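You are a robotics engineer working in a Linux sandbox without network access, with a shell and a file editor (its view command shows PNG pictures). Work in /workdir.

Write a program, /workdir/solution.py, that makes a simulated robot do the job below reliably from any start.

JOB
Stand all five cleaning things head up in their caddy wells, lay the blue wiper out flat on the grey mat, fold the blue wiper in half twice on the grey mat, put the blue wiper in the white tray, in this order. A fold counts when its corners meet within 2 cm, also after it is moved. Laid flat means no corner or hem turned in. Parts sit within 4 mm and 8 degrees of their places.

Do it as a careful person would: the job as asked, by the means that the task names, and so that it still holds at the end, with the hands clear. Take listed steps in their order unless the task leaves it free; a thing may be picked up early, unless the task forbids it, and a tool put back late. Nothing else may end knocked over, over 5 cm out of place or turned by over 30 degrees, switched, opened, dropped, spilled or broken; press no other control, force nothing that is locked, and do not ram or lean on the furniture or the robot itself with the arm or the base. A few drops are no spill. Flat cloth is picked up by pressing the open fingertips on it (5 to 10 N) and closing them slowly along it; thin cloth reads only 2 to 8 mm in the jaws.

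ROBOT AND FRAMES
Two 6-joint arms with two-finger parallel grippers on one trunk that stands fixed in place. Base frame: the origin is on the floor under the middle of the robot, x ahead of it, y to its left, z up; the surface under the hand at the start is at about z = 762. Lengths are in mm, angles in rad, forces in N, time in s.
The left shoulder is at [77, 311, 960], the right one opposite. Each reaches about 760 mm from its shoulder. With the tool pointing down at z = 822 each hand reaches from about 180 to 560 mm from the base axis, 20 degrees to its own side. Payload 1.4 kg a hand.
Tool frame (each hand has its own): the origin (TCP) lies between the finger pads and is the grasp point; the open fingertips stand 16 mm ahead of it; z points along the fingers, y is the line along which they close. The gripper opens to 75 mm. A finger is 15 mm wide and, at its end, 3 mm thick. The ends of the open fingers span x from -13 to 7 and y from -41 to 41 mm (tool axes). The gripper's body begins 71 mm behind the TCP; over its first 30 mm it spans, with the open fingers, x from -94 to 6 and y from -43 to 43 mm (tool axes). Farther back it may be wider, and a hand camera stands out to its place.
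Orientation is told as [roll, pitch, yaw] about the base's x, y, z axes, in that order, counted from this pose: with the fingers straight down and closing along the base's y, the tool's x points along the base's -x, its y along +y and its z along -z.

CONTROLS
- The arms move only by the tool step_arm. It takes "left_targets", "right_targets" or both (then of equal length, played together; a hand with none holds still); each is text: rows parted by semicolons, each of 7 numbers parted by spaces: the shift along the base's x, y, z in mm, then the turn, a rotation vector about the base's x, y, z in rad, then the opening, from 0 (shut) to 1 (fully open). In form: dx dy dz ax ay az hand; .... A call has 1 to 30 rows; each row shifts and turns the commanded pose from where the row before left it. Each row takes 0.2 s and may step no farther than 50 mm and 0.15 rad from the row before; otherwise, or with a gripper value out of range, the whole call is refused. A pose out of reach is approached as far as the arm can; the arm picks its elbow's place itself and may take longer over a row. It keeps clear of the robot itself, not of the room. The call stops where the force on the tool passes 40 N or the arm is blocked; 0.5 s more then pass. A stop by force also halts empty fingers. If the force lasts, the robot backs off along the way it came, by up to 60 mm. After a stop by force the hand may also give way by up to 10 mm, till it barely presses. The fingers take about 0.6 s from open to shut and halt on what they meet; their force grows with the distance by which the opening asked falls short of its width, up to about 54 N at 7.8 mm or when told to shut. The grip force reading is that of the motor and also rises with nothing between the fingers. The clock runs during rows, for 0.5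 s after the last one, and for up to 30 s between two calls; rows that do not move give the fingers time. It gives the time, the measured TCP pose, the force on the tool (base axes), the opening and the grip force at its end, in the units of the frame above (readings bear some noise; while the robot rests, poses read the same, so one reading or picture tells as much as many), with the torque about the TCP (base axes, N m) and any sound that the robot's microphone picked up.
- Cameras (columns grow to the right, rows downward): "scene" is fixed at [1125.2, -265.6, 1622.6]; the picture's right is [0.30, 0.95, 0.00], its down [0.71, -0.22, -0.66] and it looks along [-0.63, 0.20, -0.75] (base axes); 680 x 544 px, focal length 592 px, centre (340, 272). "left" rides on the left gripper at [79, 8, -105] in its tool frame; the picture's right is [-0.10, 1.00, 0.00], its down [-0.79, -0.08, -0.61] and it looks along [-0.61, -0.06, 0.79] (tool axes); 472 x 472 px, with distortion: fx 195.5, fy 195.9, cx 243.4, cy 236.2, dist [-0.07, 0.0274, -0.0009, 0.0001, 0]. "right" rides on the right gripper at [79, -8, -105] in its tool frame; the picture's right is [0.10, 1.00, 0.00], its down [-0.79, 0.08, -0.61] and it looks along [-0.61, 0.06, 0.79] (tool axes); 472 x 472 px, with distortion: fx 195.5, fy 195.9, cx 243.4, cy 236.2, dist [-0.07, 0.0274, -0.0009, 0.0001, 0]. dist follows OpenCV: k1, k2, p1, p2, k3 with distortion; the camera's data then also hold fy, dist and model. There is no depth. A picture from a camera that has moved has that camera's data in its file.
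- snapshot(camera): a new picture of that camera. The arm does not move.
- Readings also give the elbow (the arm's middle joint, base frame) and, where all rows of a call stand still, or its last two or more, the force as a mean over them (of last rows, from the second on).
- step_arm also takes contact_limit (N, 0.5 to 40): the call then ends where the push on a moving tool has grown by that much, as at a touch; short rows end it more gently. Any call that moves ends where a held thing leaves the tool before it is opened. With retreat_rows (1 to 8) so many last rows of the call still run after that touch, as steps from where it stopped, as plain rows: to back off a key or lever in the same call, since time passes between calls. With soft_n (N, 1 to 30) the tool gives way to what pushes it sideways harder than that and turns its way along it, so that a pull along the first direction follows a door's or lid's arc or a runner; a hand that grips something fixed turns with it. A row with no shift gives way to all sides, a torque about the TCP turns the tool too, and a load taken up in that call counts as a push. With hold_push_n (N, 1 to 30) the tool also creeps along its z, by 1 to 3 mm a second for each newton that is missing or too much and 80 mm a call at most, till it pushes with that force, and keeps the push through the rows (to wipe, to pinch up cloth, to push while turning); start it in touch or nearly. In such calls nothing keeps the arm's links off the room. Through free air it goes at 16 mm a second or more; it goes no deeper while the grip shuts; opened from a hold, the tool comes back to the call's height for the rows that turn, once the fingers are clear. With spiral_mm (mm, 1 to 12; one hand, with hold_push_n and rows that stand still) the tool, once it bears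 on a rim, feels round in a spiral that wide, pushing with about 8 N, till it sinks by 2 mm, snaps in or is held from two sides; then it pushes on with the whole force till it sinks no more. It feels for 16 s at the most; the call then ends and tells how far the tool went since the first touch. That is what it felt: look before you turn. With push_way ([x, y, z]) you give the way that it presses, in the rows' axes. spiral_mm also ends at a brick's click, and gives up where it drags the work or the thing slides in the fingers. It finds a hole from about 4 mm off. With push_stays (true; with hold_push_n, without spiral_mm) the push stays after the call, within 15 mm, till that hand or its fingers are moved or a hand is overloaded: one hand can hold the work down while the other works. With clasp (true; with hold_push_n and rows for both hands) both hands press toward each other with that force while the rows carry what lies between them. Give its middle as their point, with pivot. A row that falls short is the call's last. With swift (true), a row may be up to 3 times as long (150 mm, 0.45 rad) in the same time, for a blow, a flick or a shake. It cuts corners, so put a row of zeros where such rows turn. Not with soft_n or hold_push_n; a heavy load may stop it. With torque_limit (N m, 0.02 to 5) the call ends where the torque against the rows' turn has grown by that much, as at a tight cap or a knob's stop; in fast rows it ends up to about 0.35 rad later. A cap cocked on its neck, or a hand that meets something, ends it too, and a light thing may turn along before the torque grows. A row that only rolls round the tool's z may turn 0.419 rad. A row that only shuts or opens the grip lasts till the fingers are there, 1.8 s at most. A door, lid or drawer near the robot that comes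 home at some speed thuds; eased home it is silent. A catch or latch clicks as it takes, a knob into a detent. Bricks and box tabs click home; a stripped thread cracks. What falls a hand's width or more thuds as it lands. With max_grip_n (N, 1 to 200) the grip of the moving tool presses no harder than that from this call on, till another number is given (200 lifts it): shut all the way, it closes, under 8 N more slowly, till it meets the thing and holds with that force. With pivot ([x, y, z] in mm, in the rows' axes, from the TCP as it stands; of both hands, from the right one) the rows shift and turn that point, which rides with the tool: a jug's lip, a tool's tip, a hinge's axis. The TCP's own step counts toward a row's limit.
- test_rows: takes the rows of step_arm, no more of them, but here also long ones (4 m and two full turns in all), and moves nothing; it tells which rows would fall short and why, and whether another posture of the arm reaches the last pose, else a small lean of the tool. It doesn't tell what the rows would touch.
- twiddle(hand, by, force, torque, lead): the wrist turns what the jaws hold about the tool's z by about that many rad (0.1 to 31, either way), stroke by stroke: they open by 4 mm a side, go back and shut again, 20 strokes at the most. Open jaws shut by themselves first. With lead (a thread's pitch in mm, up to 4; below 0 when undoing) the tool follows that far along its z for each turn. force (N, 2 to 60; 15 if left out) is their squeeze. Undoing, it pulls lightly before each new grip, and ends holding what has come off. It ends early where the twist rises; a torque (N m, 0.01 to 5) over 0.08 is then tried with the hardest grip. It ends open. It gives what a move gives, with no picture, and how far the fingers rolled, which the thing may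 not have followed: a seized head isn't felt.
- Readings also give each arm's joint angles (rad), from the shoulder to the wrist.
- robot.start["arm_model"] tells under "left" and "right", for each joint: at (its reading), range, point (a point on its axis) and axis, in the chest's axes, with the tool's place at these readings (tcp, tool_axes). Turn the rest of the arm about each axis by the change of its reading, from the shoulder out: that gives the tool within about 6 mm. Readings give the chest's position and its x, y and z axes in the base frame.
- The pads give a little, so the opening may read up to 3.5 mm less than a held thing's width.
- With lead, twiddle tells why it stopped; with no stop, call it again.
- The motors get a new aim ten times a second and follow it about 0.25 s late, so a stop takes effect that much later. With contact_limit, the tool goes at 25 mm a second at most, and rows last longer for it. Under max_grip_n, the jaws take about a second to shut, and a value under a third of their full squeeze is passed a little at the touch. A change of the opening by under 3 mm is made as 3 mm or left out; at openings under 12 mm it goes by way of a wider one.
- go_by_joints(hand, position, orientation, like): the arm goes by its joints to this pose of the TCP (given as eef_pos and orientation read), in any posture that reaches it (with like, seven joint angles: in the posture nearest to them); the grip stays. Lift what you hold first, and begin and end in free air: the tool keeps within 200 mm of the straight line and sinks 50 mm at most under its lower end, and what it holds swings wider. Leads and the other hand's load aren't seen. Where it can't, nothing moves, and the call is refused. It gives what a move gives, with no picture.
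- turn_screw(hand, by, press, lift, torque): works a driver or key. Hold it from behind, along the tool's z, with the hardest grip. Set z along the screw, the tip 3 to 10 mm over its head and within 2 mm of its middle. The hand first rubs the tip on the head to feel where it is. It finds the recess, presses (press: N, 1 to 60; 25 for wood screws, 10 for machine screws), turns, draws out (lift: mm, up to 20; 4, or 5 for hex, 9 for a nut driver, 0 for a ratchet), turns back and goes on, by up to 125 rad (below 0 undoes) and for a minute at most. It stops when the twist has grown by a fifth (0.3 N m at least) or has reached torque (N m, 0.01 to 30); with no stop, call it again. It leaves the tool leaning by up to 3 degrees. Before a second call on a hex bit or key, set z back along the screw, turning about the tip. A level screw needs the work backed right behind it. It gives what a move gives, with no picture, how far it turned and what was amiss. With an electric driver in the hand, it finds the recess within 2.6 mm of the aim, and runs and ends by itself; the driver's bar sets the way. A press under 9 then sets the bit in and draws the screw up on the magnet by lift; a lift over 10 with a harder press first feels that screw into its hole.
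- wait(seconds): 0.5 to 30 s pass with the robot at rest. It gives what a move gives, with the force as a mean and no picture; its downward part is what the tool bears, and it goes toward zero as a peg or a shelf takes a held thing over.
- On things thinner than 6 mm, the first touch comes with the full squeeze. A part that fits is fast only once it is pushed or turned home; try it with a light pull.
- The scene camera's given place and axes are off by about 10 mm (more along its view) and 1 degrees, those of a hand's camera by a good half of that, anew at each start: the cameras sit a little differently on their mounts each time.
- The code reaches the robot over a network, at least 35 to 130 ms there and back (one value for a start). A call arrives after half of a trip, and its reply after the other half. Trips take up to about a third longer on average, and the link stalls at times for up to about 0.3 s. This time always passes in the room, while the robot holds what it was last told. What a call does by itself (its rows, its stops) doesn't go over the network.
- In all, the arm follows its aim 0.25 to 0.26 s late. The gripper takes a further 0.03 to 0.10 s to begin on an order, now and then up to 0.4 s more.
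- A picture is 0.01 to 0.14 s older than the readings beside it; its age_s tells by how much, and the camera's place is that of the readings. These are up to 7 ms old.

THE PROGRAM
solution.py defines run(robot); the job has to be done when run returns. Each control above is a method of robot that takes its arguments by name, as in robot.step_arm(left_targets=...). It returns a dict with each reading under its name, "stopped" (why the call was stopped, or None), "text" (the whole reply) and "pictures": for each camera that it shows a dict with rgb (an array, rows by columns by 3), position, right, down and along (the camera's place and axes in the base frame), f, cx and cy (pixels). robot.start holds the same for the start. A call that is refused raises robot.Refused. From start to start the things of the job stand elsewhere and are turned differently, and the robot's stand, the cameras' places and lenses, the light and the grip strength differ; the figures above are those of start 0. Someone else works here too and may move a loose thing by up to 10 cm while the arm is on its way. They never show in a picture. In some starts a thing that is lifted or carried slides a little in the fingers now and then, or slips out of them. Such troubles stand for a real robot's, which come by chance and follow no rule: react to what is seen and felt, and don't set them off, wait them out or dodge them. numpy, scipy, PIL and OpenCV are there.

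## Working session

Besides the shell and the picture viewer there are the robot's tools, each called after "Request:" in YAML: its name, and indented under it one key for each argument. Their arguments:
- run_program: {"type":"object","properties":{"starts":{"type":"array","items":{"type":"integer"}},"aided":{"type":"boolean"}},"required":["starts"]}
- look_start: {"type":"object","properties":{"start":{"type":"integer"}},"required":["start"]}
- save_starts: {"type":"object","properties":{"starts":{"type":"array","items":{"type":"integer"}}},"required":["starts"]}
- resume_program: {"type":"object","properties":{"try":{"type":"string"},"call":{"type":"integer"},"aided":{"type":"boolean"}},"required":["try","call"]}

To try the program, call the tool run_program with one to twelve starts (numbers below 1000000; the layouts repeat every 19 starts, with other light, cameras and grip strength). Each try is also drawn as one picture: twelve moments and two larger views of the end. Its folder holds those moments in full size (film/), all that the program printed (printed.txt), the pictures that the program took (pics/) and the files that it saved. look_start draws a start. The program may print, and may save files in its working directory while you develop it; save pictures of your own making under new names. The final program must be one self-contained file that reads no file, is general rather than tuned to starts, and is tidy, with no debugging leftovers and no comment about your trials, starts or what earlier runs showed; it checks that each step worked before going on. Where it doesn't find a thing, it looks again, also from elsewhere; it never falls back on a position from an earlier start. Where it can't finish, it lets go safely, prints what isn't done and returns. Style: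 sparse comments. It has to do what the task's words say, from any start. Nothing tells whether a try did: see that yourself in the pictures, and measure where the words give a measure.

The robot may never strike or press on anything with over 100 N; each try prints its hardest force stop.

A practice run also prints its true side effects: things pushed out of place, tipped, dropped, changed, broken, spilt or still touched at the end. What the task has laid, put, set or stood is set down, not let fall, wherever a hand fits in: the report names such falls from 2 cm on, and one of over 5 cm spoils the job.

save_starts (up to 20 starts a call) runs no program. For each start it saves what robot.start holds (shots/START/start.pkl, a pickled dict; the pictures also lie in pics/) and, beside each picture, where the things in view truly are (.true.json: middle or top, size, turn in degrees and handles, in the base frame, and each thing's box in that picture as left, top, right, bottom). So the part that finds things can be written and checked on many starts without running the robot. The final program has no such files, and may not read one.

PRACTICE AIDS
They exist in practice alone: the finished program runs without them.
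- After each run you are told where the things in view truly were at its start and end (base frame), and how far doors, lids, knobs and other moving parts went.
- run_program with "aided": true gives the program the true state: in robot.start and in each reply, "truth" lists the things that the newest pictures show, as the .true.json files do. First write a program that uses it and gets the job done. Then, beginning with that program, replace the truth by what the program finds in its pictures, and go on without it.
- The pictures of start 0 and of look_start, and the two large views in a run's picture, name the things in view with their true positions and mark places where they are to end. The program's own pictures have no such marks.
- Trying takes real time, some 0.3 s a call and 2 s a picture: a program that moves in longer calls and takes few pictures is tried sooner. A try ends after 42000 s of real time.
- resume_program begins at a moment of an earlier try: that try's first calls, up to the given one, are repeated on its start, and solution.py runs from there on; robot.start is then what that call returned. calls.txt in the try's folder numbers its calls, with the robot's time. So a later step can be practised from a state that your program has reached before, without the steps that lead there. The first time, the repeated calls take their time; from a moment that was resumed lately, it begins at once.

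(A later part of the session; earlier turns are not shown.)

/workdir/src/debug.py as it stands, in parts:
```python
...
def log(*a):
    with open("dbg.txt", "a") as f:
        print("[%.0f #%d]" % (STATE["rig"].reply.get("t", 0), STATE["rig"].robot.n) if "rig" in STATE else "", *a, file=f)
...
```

```bash
cd /workdir && cat src/debug.py && cat m.sh && cat build.py
```

```text
import pickle, os, base64, zlib
np.set_printoptions(precision=1, suppress=True, linewidth=200)
LOG = []
STATE = {}
def log(*a):
    with open("dbg.txt", "a") as f:
        print("[%.0f #%d]" % (STATE["rig"].reply.get("t", 0), STATE["rig"].robot.n) if "rig" in STATE else "", *a, file=f)
class Spy:
    def __init__(s, robot):
        s.r = robot; s.start = robot.start; s.Refused = robot.Refused; s.truth = robot.start.get("truth"); s.n = 0
    def __getattr__(s, name):
        f = getattr(s.r, name)
        def call(**k):
            r = f(**k); s.n += 1
            if name == "snapshot": s.truth = r.get("truth")
            return r
        return call
def record(rig, view, picture):
    STATE["rig"] = rig
    view.number = rig.robot.n
    LOG.append(dict(n=rig.robot.n, cam=view.name, view=view, lens={k: v for k, v in picture.items() if k != "rgb"}, gain=rig.gains[view.name].copy(),
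                    truth=rig.robot.truth, tools={s: a.pose for s, a in rig.arms.items()}, gaps={s: a.gap for s, a in rig.arms.items()},
                    joints={s: a.joints for s, a in rig.arms.items()}, t=rig.reply.get("t"), tag=STATE.get("tag")))
    for e in LOG[-12:-11]:
        if "view" in e: e["pose"] = e.pop("view").pose
def dump(rig, **more):
    out = [{**{k: v for k, v in e.items() if k != "view"}, **({"pose": e["view"].pose} if "view" in e else {})} for e in LOG]
    arms = {s: dict(error=a.error, doubt=a.doubt, mount=a.mount, tips=[t[:2] for t in a.tips], sightings=a.sightings) for s, a in rig.arms.items()}
    start = {k: v for k, v in rig.robot.start.items() if k != "pictures"}
    pickle.dump(dict(log=out, arms=arms, mat=rig.mat.pose if rig.mat else None, scene=rig.scene_pose, start=start, gains=rig.gains, **more), open("log.pkl", "wb"))
def truth(rig, name):
    return next((t for t in rig.robot.truth or [] if name in t["name"]), None)
def checkpoint(rig, name, **more):
    """Saves what a resumed run needs."""
    st = STATE.get("start") or rig.robot.start
    start = {k: v for k, v in st.items() if k not in ("pictures", "text")}
    start["pictures"] = {c: {**p, "rgb": np.zeros((4, 4, 3), np.uint8)} for c, p in st["pictures"].items()}
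    arms = {s: dict(error=a.error, doubt=a.doubt, sightings=a.sightings, tips=[t[:2] for t in a.tips], opening=a.opening, command=a.command) for s, a in rig.arms.items()}
    pickle.dump(dict(n=rig.robot.n, t=rig.reply.get('t', 0), start=start, arms=arms, mat=rig.mat.pose, scene=rig.scene_pose, gains=rig.gains, solids={n: b.pose for n, b in rig.solids.items()}, more=more), open(f"cp_{rig.robot.n:04d}_{name}.pkl", "wb"))
def restore(robot):
    Ds = [pickle.loads(zlib.decompress(base64.b64decode(r))) for r in RESUME]
    D = min(Ds, key=lambda D: sum(norm(np.array(D['start']['arm_model'][s]['tcp']) * 0 + D['arms'][s]['command'][:3, 3] - robot.start[s + '_eef_pos']) for s in SIDES) + 10 * abs(D.get('t', 0) - robot.start['t']))
    spy = Spy(robot); now = spy.start; spy.start = STATE["start"] = D["start"]; spy.n = D["n"]
    rig = Rig(spy); STATE["rig"] = rig
    rig.mat, rig.scene_pose, rig.gains = Body(MAT, D["mat"]), D["scene"], D["gains"]
    rig.solids = {n: Body({**SHAPES, 'caddy': CADDY, 'tray': TRAY, 'rest': REST}[n], T) for n, T in D.get('solids', {}).items()}
    rig.note(now)
    for s, a in rig.arms.items():
        a.__dict__.update(D["arms"][s]); v = View(D["start"]["pictures"][s]); a.tips = [(*t, v.pixels) for t in a.tips]
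    return rig, D["more"]
def fixed(rig, p):
    c = np.array(next(t for t in rig.robot.start['truth'] if t['name'] == 'grey mat')['top']); c[2] = MAT_TOP
    return apply(rig.mat.pose @ inv(pose(c)), p)
def own_corners(rig):
    t = truth(rig, 'blue wiper')
    return t and fixed(rig, np.array(t['own_corners']))
def report(w):
    t = truth(w.rig, 'blue wiper'); S = w.sheet
    if not t: return log('SURVEY area %.2f' % (S.area / SIDE ** 2), np.hstack(S.misfit(SIDE, SIDE)).round())
    c = STATE['own'] = own_corners(w.rig); d = np.linalg.norm(c[:, None] - c, axis=2); q = S.quad()
    log('SURVEY open', t['lies_open'], 'area %.2f' % (S.area / SIDE ** 2), 'misfit', np.hstack(S.misfit(SIDE, SIDE)).round(), 'quad', np.linalg.norm(q - np.roll(q, 1, 0), axis=1).round(),
        'D', d[np.triu_indices(4, 1)].round(), 'z', (c[:, 2] - MAT_TOP).round(), 'top', t['top_z'])
def miss_of(w):
    if 'own' not in STATE: return ''
    return np.linalg.norm(w.sheet.quad()[:, None] - STATE['own'], axis=2).min(1).round()
def pairs(w, tag):
    c = own_corners(w.rig)
    if c is None: return log('PAIRS', tag, 'unseen')
    d = np.linalg.norm(c[:, None] - c, axis=2)[np.triu_indices(4, 1)]; e = np.linalg.norm((c[:, None] - c)[..., :2], axis=2)[np.triu_indices(4, 1)]
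    log('PAIRS', tag, d[d < 100].round(), 'xy', e[d < 100].round(), 'rel', (c - vec(*c[0, :2], MAT_TOP)).round().astype(int).tolist())
def judge(w, what, *points):
    LOG[-1].setdefault('marks', []).extend(points)
    if 'own' in STATE:
        d = np.linalg.norm((np.array(points)[:, None] - STATE['own'])[..., :2], axis=2); log('CHOICE', what, d.argmin(1), d.min(1).round())
def why():
    if 'asked' not in STATE: return ''
    rig, paths, o = STATE['asked']; b = {a: a.balls(np.array(paths[a]) if a in paths else [a.aim], o.get('gap')) for a in rig.arms.values()}; out = []
    for a, p in paths.items():
        q = a.joints_for(np.array(p)); m = a.chain.margin(q); j = np.minimum(q - a.chain.range[:, 0] - vec(0, 0, .25, 0, .1, 0), a.chain.range[:, 1] - q)[m.argmin()].argmin()
        near = min((room(b[a], [s]).min(), n) for n, s in rig.solids.items())
        out.append('%s reach %.2f %d/%d j%d beam %.0f room %.0f %s' % (a.side[0], m.min(), m.argmin(), len(m), j, room(b[a], []).min(), *near))
    return '; '.join(out) + ' apart %.0f' % apart(*b.values()).min()
RESUME = None
def compare(rig, tag, name, b, *more):
    t = truth(rig, name)
    if b is None: return log(tag, name, 'NONE')
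    LOG[-1].setdefault('bodies', {})[name] = b.pose
    d = '' if not t else '%s tilt %.0f/%.0f' % (apply(b.pose, t['size'][2] / 2 * Z) - fixed(rig, np.array(t['centre'])), np.degrees(np.arccos(b.pose[2, 2])), t['tilt'])
    log(tag, name.split()[-1][:3], 's%.2f f%.0f u%.2f' % (b.share, b.found, b.support), d, *more)
def seats(rig):
    T = {}
    for e in LOG[-6:]: T.update({t['name']: t for t in e['truth'] or []})
    if 'cleaning caddy' not in T: return
    c = T['cleaning caddy']; C = pose(c['centre'], rot(np.radians(c['yaw']) * Z)); out = []
    for n in SHAPES:
        t = next((t for k, t in T.items() if n in k), None)
        out.append(n.split()[1][:3] + (' ?' if not t else ' %s t%.0f' % ((apply(inv(C), t['centre']) - vec(WELLS[n][0], 0, t['size'][2] / 2 - 18)).round().astype(int).tolist(), t['tilt'])))
    log('SEATS', *out)
def trace(rig, arm, rows, o):
    with open('trace.txt', 'a') as f:
        q = arm.chain.inverse(arm.command)
        print('#%d %.1f %s n%d' % (rig.robot.n, rig.reply['t'], arm.side[0], len(rows)), 'd', np.sum(rows, 0)[:3], 'lag', (arm.command - arm.reading)[:3, 3], 'q', np.degrees(q - arm.joints).round(2).tolist(), 'F', arm.force, o or '', rig.reply['stopped'] or '', file=f)
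CAP, CYCLE = 1350, 1100
class Late(Exception): pass
def late():
    if STATE["rig"].reply["t"] > CAP: raise Late
#!/bin/bash
# m.sh [final | checkpoints...] builds the real program (dev build unless final)
python3 /workdir/build.py /workdir/src/main.py "$@"
import sys,re,base64,zlib,glob
# build.py main.py [final | checkpoint-file]: concatenates the parts
parts=open('/workdir/parts.txt').read().split()
final=len(sys.argv)>2 and sys.argv[2]=='final'
txt=[open(f'/workdir/src/{p}.py').read().rstrip('\n') for p in parts if not(final and p=='debug')]+[open(sys.argv[1]).read().rstrip('\n')]
s='\n\n\n'.join(txt)+'\n'
if final: s=''.join(l for l in s.splitlines(True) if '#DBG' not in l)
elif len(sys.argv)>2:
    fs=[sorted(glob.glob(g))[-1] for g in sys.argv[2:]]; print('resume from',fs)
    s=s.replace('RESUME = None','RESUME = %r'%[base64.b64encode(zlib.compress(open(f,'rb').read())) for f in fs])
open('/workdir/solution.py','w').write(s); compile(s,'solution.py','exec')
```

```bash
cd /workdir && cat t_6.py && python3 t_6.py 117 121 122 2>&1 | tail -70; grep -n "TABLE *[,=]" src/*.py | head -3
```

```text
# scoop outcome vs outer layer's offset at the middle of the crease
exec(open('dev.py').read())
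import re
rows=[]
for d in sorted(sum([glob.glob('runs/%s_*'%r) for r in sys.argv[1:]],[])):
    if not os.path.exists(d+'/log.pkl'): continue
    D=load_run(d); L=D['log']; W=lambda e: tdict(e['truth'] or []).get('blue wiper'); own=lambda e:fixed_of(D,np.array(W(e)['own_corners']))
    for i,e in enumerate(L):
        if e['tag']=='gate' and L[i-1]['tag']!='gate':
            try:
                h=next(x for x in L[i::-1] if x['tag']=='half' and x['cam']=='scene'); c0=own(h); o=np.argsort(c0[:,1]); T,B=o[:2],o[2:]
                pairs_=[(t,b) for t in T for b in B if (t-b)%2]; t,b=min(pairs_,key=lambda p:c0[p[0],2]+c0[p[1],2])
                p,u,s=[next(x for x in L[i::-1] if x['tag']==t) for t in ('packet','under','shut')]; f=next(x for x in L[i:] if x['tag']=='packet')
                c=own(p); R=frame_at(Z,c0[B].mean(0)-c0[T].mean(0))[:3,:3]; v=(c[t]-c[b])@R
                if abs(v[1])<25: rows.append((v[1]+v[0]/2,'%s %3s %d outer(%3.0f,%3.0f) top %2.0f -> under %2.0f moved %2.0f gap %.1f open %.2f top %2.0f'%(d[5:8],d[14:],e['n'],*v[:2],W(p)['top_z']-762,W(u)['top_z']-762,(own(u)-c)[B].mean(0)[1],s['gaps']['right'],W(f)['lies_open'],W(f)['top_z']-764)))
            except Exception as x: pass
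for m,r in sorted(rows): print('%3.0f'%m,r)
-10 117  82 449 outer(-10, -5) top 13 -> under 35 moved 34 gap 3.5 open 0.24 top 31
 -8 117  82 615 outer( -5, -5) top 16 -> under 39 moved 31 gap 3.8 open 0.24 top 28
 -6 121  96 842 outer(  0, -6) top 16 -> under 38 moved 22 gap 4.5 open 0.22 top 29
 -5 117  81 397 outer(  0, -5) top 21 -> under 33 moved 19 gap 2.7 open 0.26 top 19
 -5 117  84 607 outer(-10,  0) top 22 -> under 26 moved 61 gap 2.9 open 0.27 top 16
 -3 117  86 635 outer( -8,  1) top 11 -> under 37 moved 30 gap 3.6 open 0.25 top 27
 -3 122 123 485 outer( -5, -1) top 23 -> under 29 moved 25 gap 3.0 open 0.26 top 20
 -2 117  86 328 outer(  7, -6) top 18 -> under 31 moved 17 gap 2.3 open 0.26 top 15
 -2 121  97 345 outer(  3, -3) top 18 -> under 31 moved 22 gap 2.7 open 0.26 top 15
 -2 117  79 866 outer( -5,  1) top 15 -> under 32 moved 18 gap 2.6 open 0.26 top 13
 -2 122 131 333 outer(  1, -2) top 13 -> under 34 moved 14 gap 2.7 open 0.26 top 12
 -1 122 115 482 outer( -7,  3) top 23 -> under 31 moved 16 gap 2.6 open 0.26 top 25
 -1 121 102 345 outer( -6,  2) top 11 -> under 36 moved 20 gap 4.3 open 0.25 top 23
 -0 121 101 577 outer( -3,  1) top 14 -> under 32 moved 12 gap 2.8 open 0.27 top 15
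 -0 117  79 599 outer( 16, -8) top 14 -> under 28 moved 18 gap 2.6 open 0.26 top 13
 -0 122 129 723 outer( -0, -0) top 19 -> under 35 moved 27 gap 2.7 open 0.27 top 19
  0 117  91 327 outer( -7,  4) top 14 -> under 33 moved 19 gap 2.8 open 0.26 top 13
  1 121 101 394 outer( -9,  5) top 17 -> under 32 moved 30 gap 6.9 open 0.24 top 20
  1 122 111 533 outer(  0,  1) top 15 -> under 32 moved 16 gap 2.6 open 0.26 top 15
  1 122 111 366 outer(  3, -0) top 12 -> under 29 moved 16 gap 2.4 open 0.27 top 12
  1 121 103 497 outer(  1,  1) top 21 -> under 26 moved 59 gap 3.3 open 0.26 top 16
  2 122 100 713 outer(  7, -2) top 14 -> under 35 moved 12 gap 2.7 open 0.27 top 13
  2 122 116 633 outer(  2,  1) top 15 -> under 31 moved 17 gap 2.8 open 0.26 top 14
  2 122 129 545 outer(  5, -1) top 16 -> under 32 moved 17 gap 2.7 open 0.26 top 15
  2 122 129 382 outer( -3,  3) top 14 -> under 32 moved 14 gap 2.7 open 0.25 top 12
  2 117  88 745 outer( -5,  4) top 19 -> under 30 moved 46 gap 3.5 open 0.26 top 22
  2 122 116 387 outer(  1,  2) top 12 -> under 29 moved 16 gap 2.4 open 0.27 top 12
  3 121 105 385 outer( -4,  4) top 19 -> under 30 moved 34 gap 2.9 open 0.27 top 19
  3 122 125 649 outer(  7, -1) top 15 -> under 32 moved 17 gap 2.3 open 0.26 top 14
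  3 121 101 822 outer(-10,  8) top 19 -> under 33 moved 18 gap 2.8 open 0.27 top 17
  4 122 127 426 outer( -3,  5) top 16 -> under 32 moved 17 gap 2.7 open 0.27 top 15
  4 117  86 481 outer( -7,  8) top 17 -> under 30 moved 17 gap 2.6 open 0.27 top 18
  4 121 107 659 outer(  8,  0) top 21 -> under 26 moved 59 gap 2.7 open 0.26 top 18
  4 121 107 496 outer(  8,  0) top 20 -> under 26 moved 57 gap 3.1 open 0.26 top 16
  5 121 105 839 outer(  4,  2) top 18 -> under 31 moved 29 gap 7.4 open 0.26 top 19
  5 121 105 551 outer( 10, -0) top 18 -> under 31 moved 26 gap 2.9 open 0.26 top 15
  6 121  97 751 outer( -1,  6) top 19 -> under 33 moved 20 gap 2.5 open 0.27 top 17
  7 122 118 400 outer( -5, 10) top 15 -> under 44 moved 19 gap 3.8 open 0.23 top 27
  7 117  89 691 outer(-14, 14) top 16 -> under 31 moved 22 gap 2.7 open 0.27 top 16
  7 117  79 417 outer( -2,  8) top 18 -> under 26 moved 61 gap 2.6 open 0.26 top 19
  8 121 103 668 outer(  7,  4) top 19 -> under 26 moved 38 gap 2.6 open 0.27 top 17
  9 121  97 550 outer(  2,  8) top 14 -> under 26 moved 25 gap 2.7 open 0.27 top 12
  9 121  99 640 outer( 10,  4) top 15 -> under 45 moved 24 gap 3.4 open 0.23 top 38
  9 121 110 339 outer( -4, 11) top 15 -> under 22 moved 60 gap 2.5 open 0.26 top 13
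 10 122 125 473 outer( -2, 11) top 16 -> under 29 moved 56 gap 2.6 open 0.26 top 12
 10 121 102 742 outer(  4,  8) top 15 -> under 31 moved 21 gap 2.3 open 0.27 top 14
 11 121 110 519 outer(  1, 11) top 18 -> under 27 moved 64 gap 3.0 open 0.26 top 17
 13 122 114 389 outer(  7,  9) top 16 -> under 30 moved 42 gap 3.5 open 0.27 top 22
 13 117  80 392 outer( -2, 14) top 21 -> under 39 moved 29 gap 4.0 open 0.26 top 19
 15 121  96 664 outer(  4, 14) top 18 -> under 42 moved 25 gap 3.8 open 0.24 top 27
 17 122 131 604 outer( 12, 11) top 21 -> under 42 moved 15 gap 3.9 open 0.23 top 34
 24 122 131 775 outer( 24, 12) top 15 -> under 34 moved  7 gap 2.7 open 0.26 top 13
 38 122 100 486 outer( 26, 24) top 16 -> under 30 moved 25 gap 2.9 open 0.26 top 12
src/models.py:1:TABLE, MAT_TOP, RAIL = 760.0, 761.2, 10.0
```

```bash
cd /workdir && python3 - <<'E'
import pickle
D=pickle.load(open('runs/122_start111/log.pkl','rb'))
e=[e for e in D['log'] if e['truth'] and any('blue wiper' in t['name'] for t in e['truth'])][-1]
print([t for t in e['truth'] if 'blue wiper' in t['name']])
E
ls runs/122_start111; tail -c 1500 runs/122_start111/printed.txt; df -h . | tail -1
```

```text
[{'name': 'blue wiper', 'centre': [354.0, -128.0, 780.0], 'corners': [[267.0, -128.0, 770.0], [351.0, -327.0, 782.0], [478.0, -82.0, 768.0], [314.0, 39.0, 763.0]], 'top_z': 831.0, 'own_corners': [[351.0, -327.0, 782.0], [267.0, -128.0, 770.0], [305.0, 25.0, 769.0], [478.0, -82.0, 768.0]], 'lies_open': 0.4}]
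calls.txt
cp_0054_cal.pkl
cp_0063_found.pkl
cp_0088_stowed.pkl
cp_0113_stowed.pkl
cp_0136_stowed.pkl
cp_0159_stowed.pkl
cp_0182_stowed.pkl
cp_0191_found.pkl
cp_0191_stage0.pkl
cp_0193_spread.pkl
cp_0236_spread.pkl
cp_0266_spread.pkl
cp_0295_stage1.pkl
cp_0322_stage2.pkl
cp_0353_stage3.pkl
cp_0380_stage0.pkl
cp_0382_spread.pkl
cp_0425_spread.pkl
cp_0455_spread.pkl
cp_0463_stage1.pkl
cp_0489_stage2.pkl
cp_0520_stage3.pkl
cp_0547_stage0.pkl
cp_0549_spread.pkl
cp_0590_spread.pkl
cp_0626_spread.pkl
cp_0649_spread.pkl
cp_0675_spread.pkl
cp_0697_spread.pkl
dbg.txt
film
film.png
log.pkl
pics
printed.txt
solution.py
trace.txt
Not done: laying the blue wiper out flat; the first fold; the second fold; putting the blue wiper in the tray.
/dev/vda        252G  4.8G   77G   6% /
```

```bash
cd /workdir && cat t_11.py; python3 t_11.py 117 121 122 2>&1 | tail -45; cat src/exp_v.py; ls runs/122_start118 | grep cp_; grep -n "stage\|SETBACK\|PAIRS" runs/122_start118/dbg.txt | sed 's/ xy .*//' | head
```

```text
import re,glob,sys,numpy as np
rows=[]
for d in sorted(sum((glob.glob(f'runs/{n}_*') for n in sys.argv[1:]),[])):
    L=open(d+'/dbg.txt').read().splitlines(); k=0; ir=0
    for l in L:
        if 'NOTE flaws' in l: f=l; ironed=ir; ir=0
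        if 'ironed' in l: ir+=1
        if 'PAIRS 1' in l and 'rel' in l:
            k+=1; A=[np.array(x.split(),float) for x in re.findall(r'\[([^\]#]*)\]',f)]
            c=np.array(eval(l.split('rel ')[1])); c=c[np.argsort(c[:,1])]
            for side,n,fa,p in (('R',0,1,c[0]-c[1]),('L',3,2,c[2]-c[3])):
                rows.append((A[-1][n],d[5:8]+'_'+d[14:],k,side,A[0][n],A[1][n],A[2][n],A[0][fa],A[1][fa],A[-1][fa],round(np.linalg.norm(p)),ironed))
rows.sort(reverse=True)
print(len(rows))
for r in rows:
    if r[0]>=9 or r[-2]>14 or r[5]>=6: print('%s c%d %s near true %.0f scene %.0f close %.0f ang %.1f | far %.0f %.0f true %.0f | pair %d ironed %d'%(r[1],r[2],r[3],r[0],*r[4:]))
122_127 c2 R near true 20 scene 5 close 7 ang 3.7 | far 4 3 true 3 | pair 9 ironed 0
122_100 c2 L near true 20 scene 1 close 9 ang 3.4 | far 3 1 true 6 | pair 9 ironed 0
122_127 c2 L near true 16 scene 1 close 10 ang 3.7 | far 4 1 true 3 | pair 23 ironed 0
122_123 c2 R near true 16 scene 3 close 8 ang 3.3 | far 1 2 true 4 | pair 9 ironed 0
122_131 c3 L near true 15 scene 2 close 9 ang 3.8 | far 1 0 true 5 | pair 25 ironed 0
117_78 c1 R near true 15 scene 7 close 8 ang 3.5 | far 3 5 true 3 | pair 7 ironed 1
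122_115 c1 R near true 14 scene 5 close 7 ang 3.9 | far 2 3 true 5 | pair 9 ironed 0
121_105 c1 R near true 14 scene 2 close 0 ang 2.6 | far 1 0 true 6 | pair 6 ironed 0
121_101 c3 R near true 13 scene 8 close 7 ang 3.9 | far 1 2 true 8 | pair 9 ironed 1
121_101 c2 R near true 13 scene 11 close 9 ang 3.8 | far 1 0 true 3 | pair 8 ironed 1
122_131 c2 L near true 12 scene 1 close 6 ang 3.5 | far 2 1 true 3 | pair 23 ironed 0
117_82 c2 R near true 12 scene 7 close 8 ang 4.0 | far 1 1 true 4 | pair 6 ironed 0
121_97 c3 L near true 11 scene 7 close 1 ang 3.1 | far 3 2 true 3 | pair 10 ironed 0
121_103 c2 L near true 10 scene 3 close 5 ang 3.5 | far 4 3 true 5 | pair 7 ironed 0
122_129 c1 R near true 9 scene 6 close 6 ang 3.7 | far 2 2 true 5 | pair 9 ironed 0
122_125 c2 L near true 9 scene 6 close 6 ang 3.5 | far 7 7 true 4 | pair 6 ironed 0
122_114 c2 L near true 9 scene 5 close 5 ang 3.7 | far 4 4 true 5 | pair 8 ironed 0
117_91 c1 R near true 9 scene 6 close 7 ang 3.6 | far 2 3 true 5 | pair 10 ironed 0
121_107 c1 L near true 8 scene 7 close 6 ang 3.6 | far 3 2 true 5 | pair 7 ironed 0
117_89 c1 R near true 8 scene 9 close 9 ang 4.1 | far 2 3 true 3 | pair 17 ironed 0
122_131 c1 R near true 7 scene 8 close 7 ang 3.6 | far 1 1 true 3 | pair 6 ironed 0
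122_123 c1 R near true 7 scene 7 close 6 ang 3.5 | far 3 3 true 9 | pair 53 ironed 0
121_111 c1 L near true 7 scene 1 close 1 ang 3.2 | far 3 4 true 4 | pair 36 ironed 0
121_107 c1 R near true 7 scene 7 close 7 ang 3.6 | far 2 2 true 4 | pair 8 ironed 0
117_86 c3 R near true 7 scene 8 close 8 ang 3.6 | far 2 1 true 13 | pair 5 ironed 0
122_116 c2 R near true 6 scene 9 close 7 ang 3.6 | far 3 1 true 7 | pair 9 ironed 0
122_114 c3 L near true 6 scene 6 close 7 ang 3.6 | far 6 2 true 8 | pair 7 ironed 0
121_107 c2 R near true 6 scene 7 close 6 ang 3.6 | far 1 0 true 4 | pair 7 ironed 0
121_101 c1 R near true 6 scene 9 close 6 ang 4.2 | far 3 1 true 4 | pair 24 ironed 0
122_129 c3 R near true 5 scene 7 close 6 ang 3.7 | far 3 2 true 5 | pair 16 ironed 0
122_115 c2 L near true 5 scene 2 close 1 ang 3.4 | far 7 4 true 6 | pair 39 ironed 0
122_111 c2 R near true 5 scene 8 close 6 ang 3.6 | far 5 5 true 6 | pair 8 ironed 0
121_103 c1 R near true 5 scene 5 close 3 ang 3.3 | far 9 5 true 13 | pair 16 ironed 0
117_82 c1 R near true 5 scene 7 close 6 ang 4.0 | far 5 3 true 6 | pair 9 ironed 0
122_127 c3 R near true 4 scene 7 close 5 ang 3.2 | far 7 8 true 12 | pair 18 ironed 0
122_115 c2 R near true 4 scene 7 close 5 ang 3.7 | far 2 2 true 4 | pair 17 ironed 0
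121_97 c2 R near true 4 scene 5 close 6 ang 3.3 | far 2 1 true 2 | pair 2 ironed 0
121_97 c1 L near true 4 scene 6 close 6 ang 3.5 | far 2 2 true 3 | pair 4 ironed 0
117_84 c2 L near true 4 scene 6 close 1 ang 3.4 | far 2 3 true 2 | pair 19 ironed 0
122_129 c3 L near true 3 scene 3 close 1 ang 3.6 | far 6 5 true 5 | pair 38 ironed 0
121_111 c1 R near true 3 scene 4 close 4 ang 3.3 | far 4 4 true 6 | pair 26 ironed 0
122_118 c2 R near true 2 scene 1 close 1 ang 3.4 | far 1 0 true 5 | pair 24 ironed 0
122_118 c2 L near true 2 scene 3 close 2 ang 3.9 | far 7 4 true 10 | pair 81 ironed 0
121_103 c2 R near true 2 scene 3 close 2 ang 3.3 | far 7 5 true 12 | pair 16 ironed 0
117_81 c1 L near true 2 scene 2 close 3 ang 3.7 | far 2 1 true 9 | pair 41 ironed 1
def run(robot):
    rig, more = restore(robot); w = Folder(rig); arm = rig.right
    try:
        w.survey(); w.fold_once(); w.fold_again(); w.put_away()
    except Exception: import traceback; log(traceback.format_exc()[-700:])
    dump(rig)
cp_0054_cal.pkl
cp_0063_found.pkl
cp_0086_stowed.pkl
cp_0117_stowed.pkl
cp_0140_stowed.pkl
cp_0163_stowed.pkl
cp_0172_found.pkl
cp_0195_stowed.pkl
cp_0218_stowed.pkl
cp_0227_found.pkl
cp_0227_stage0.pkl
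cp_0229_spread.pkl
cp_0272_spread.pkl
cp_0301_spread.pkl
cp_0330_stage1.pkl
cp_0355_stage2.pkl
cp_0388_stage3.pkl
cp_0422_stage0.pkl
cp_0424_spread.pkl
cp_0438_spread.pkl
cp_0481_spread.pkl
cp_0517_spread.pkl
cp_0552_spread.pkl
cp_0611_spread.pkl
cp_0672_spread.pkl
cp_0702_spread.pkl
cp_0751_stage1.pkl
cp_0777_stage2.pkl
cp_0800_stage0.pkl
162:[614 #355] PAIRS 1 [2. 6.]
171:[652 #374] PAIRS drawn [3. 5.]
176:[678 #385] PAIRS 2 [ 2. 12. 11. 10.  9.  3.]
187:[724 #411] PAIRS 2 [2. 4. 8. 5. 8. 5.]
191:[727 #414] TROUBLE SETBACK the blue wiper doesn't lie folded in the tray r reach 0.44 1/2 j2 beam 310 room 38 tray apart 507
194:[735 #419] PAIRS 2 [2. 4. 8. 5. 8. 5.]
305:[1379 #777] PAIRS 1 [81. 24.]
314:[1417 #797] PAIRS drawn [59. 20.]
316:[1417 #797] TROUBLE SETBACK the first fold came out askew l reach 0.21 12/13 j3 beam 150 room 140 alcohol dispenser apart 204
```

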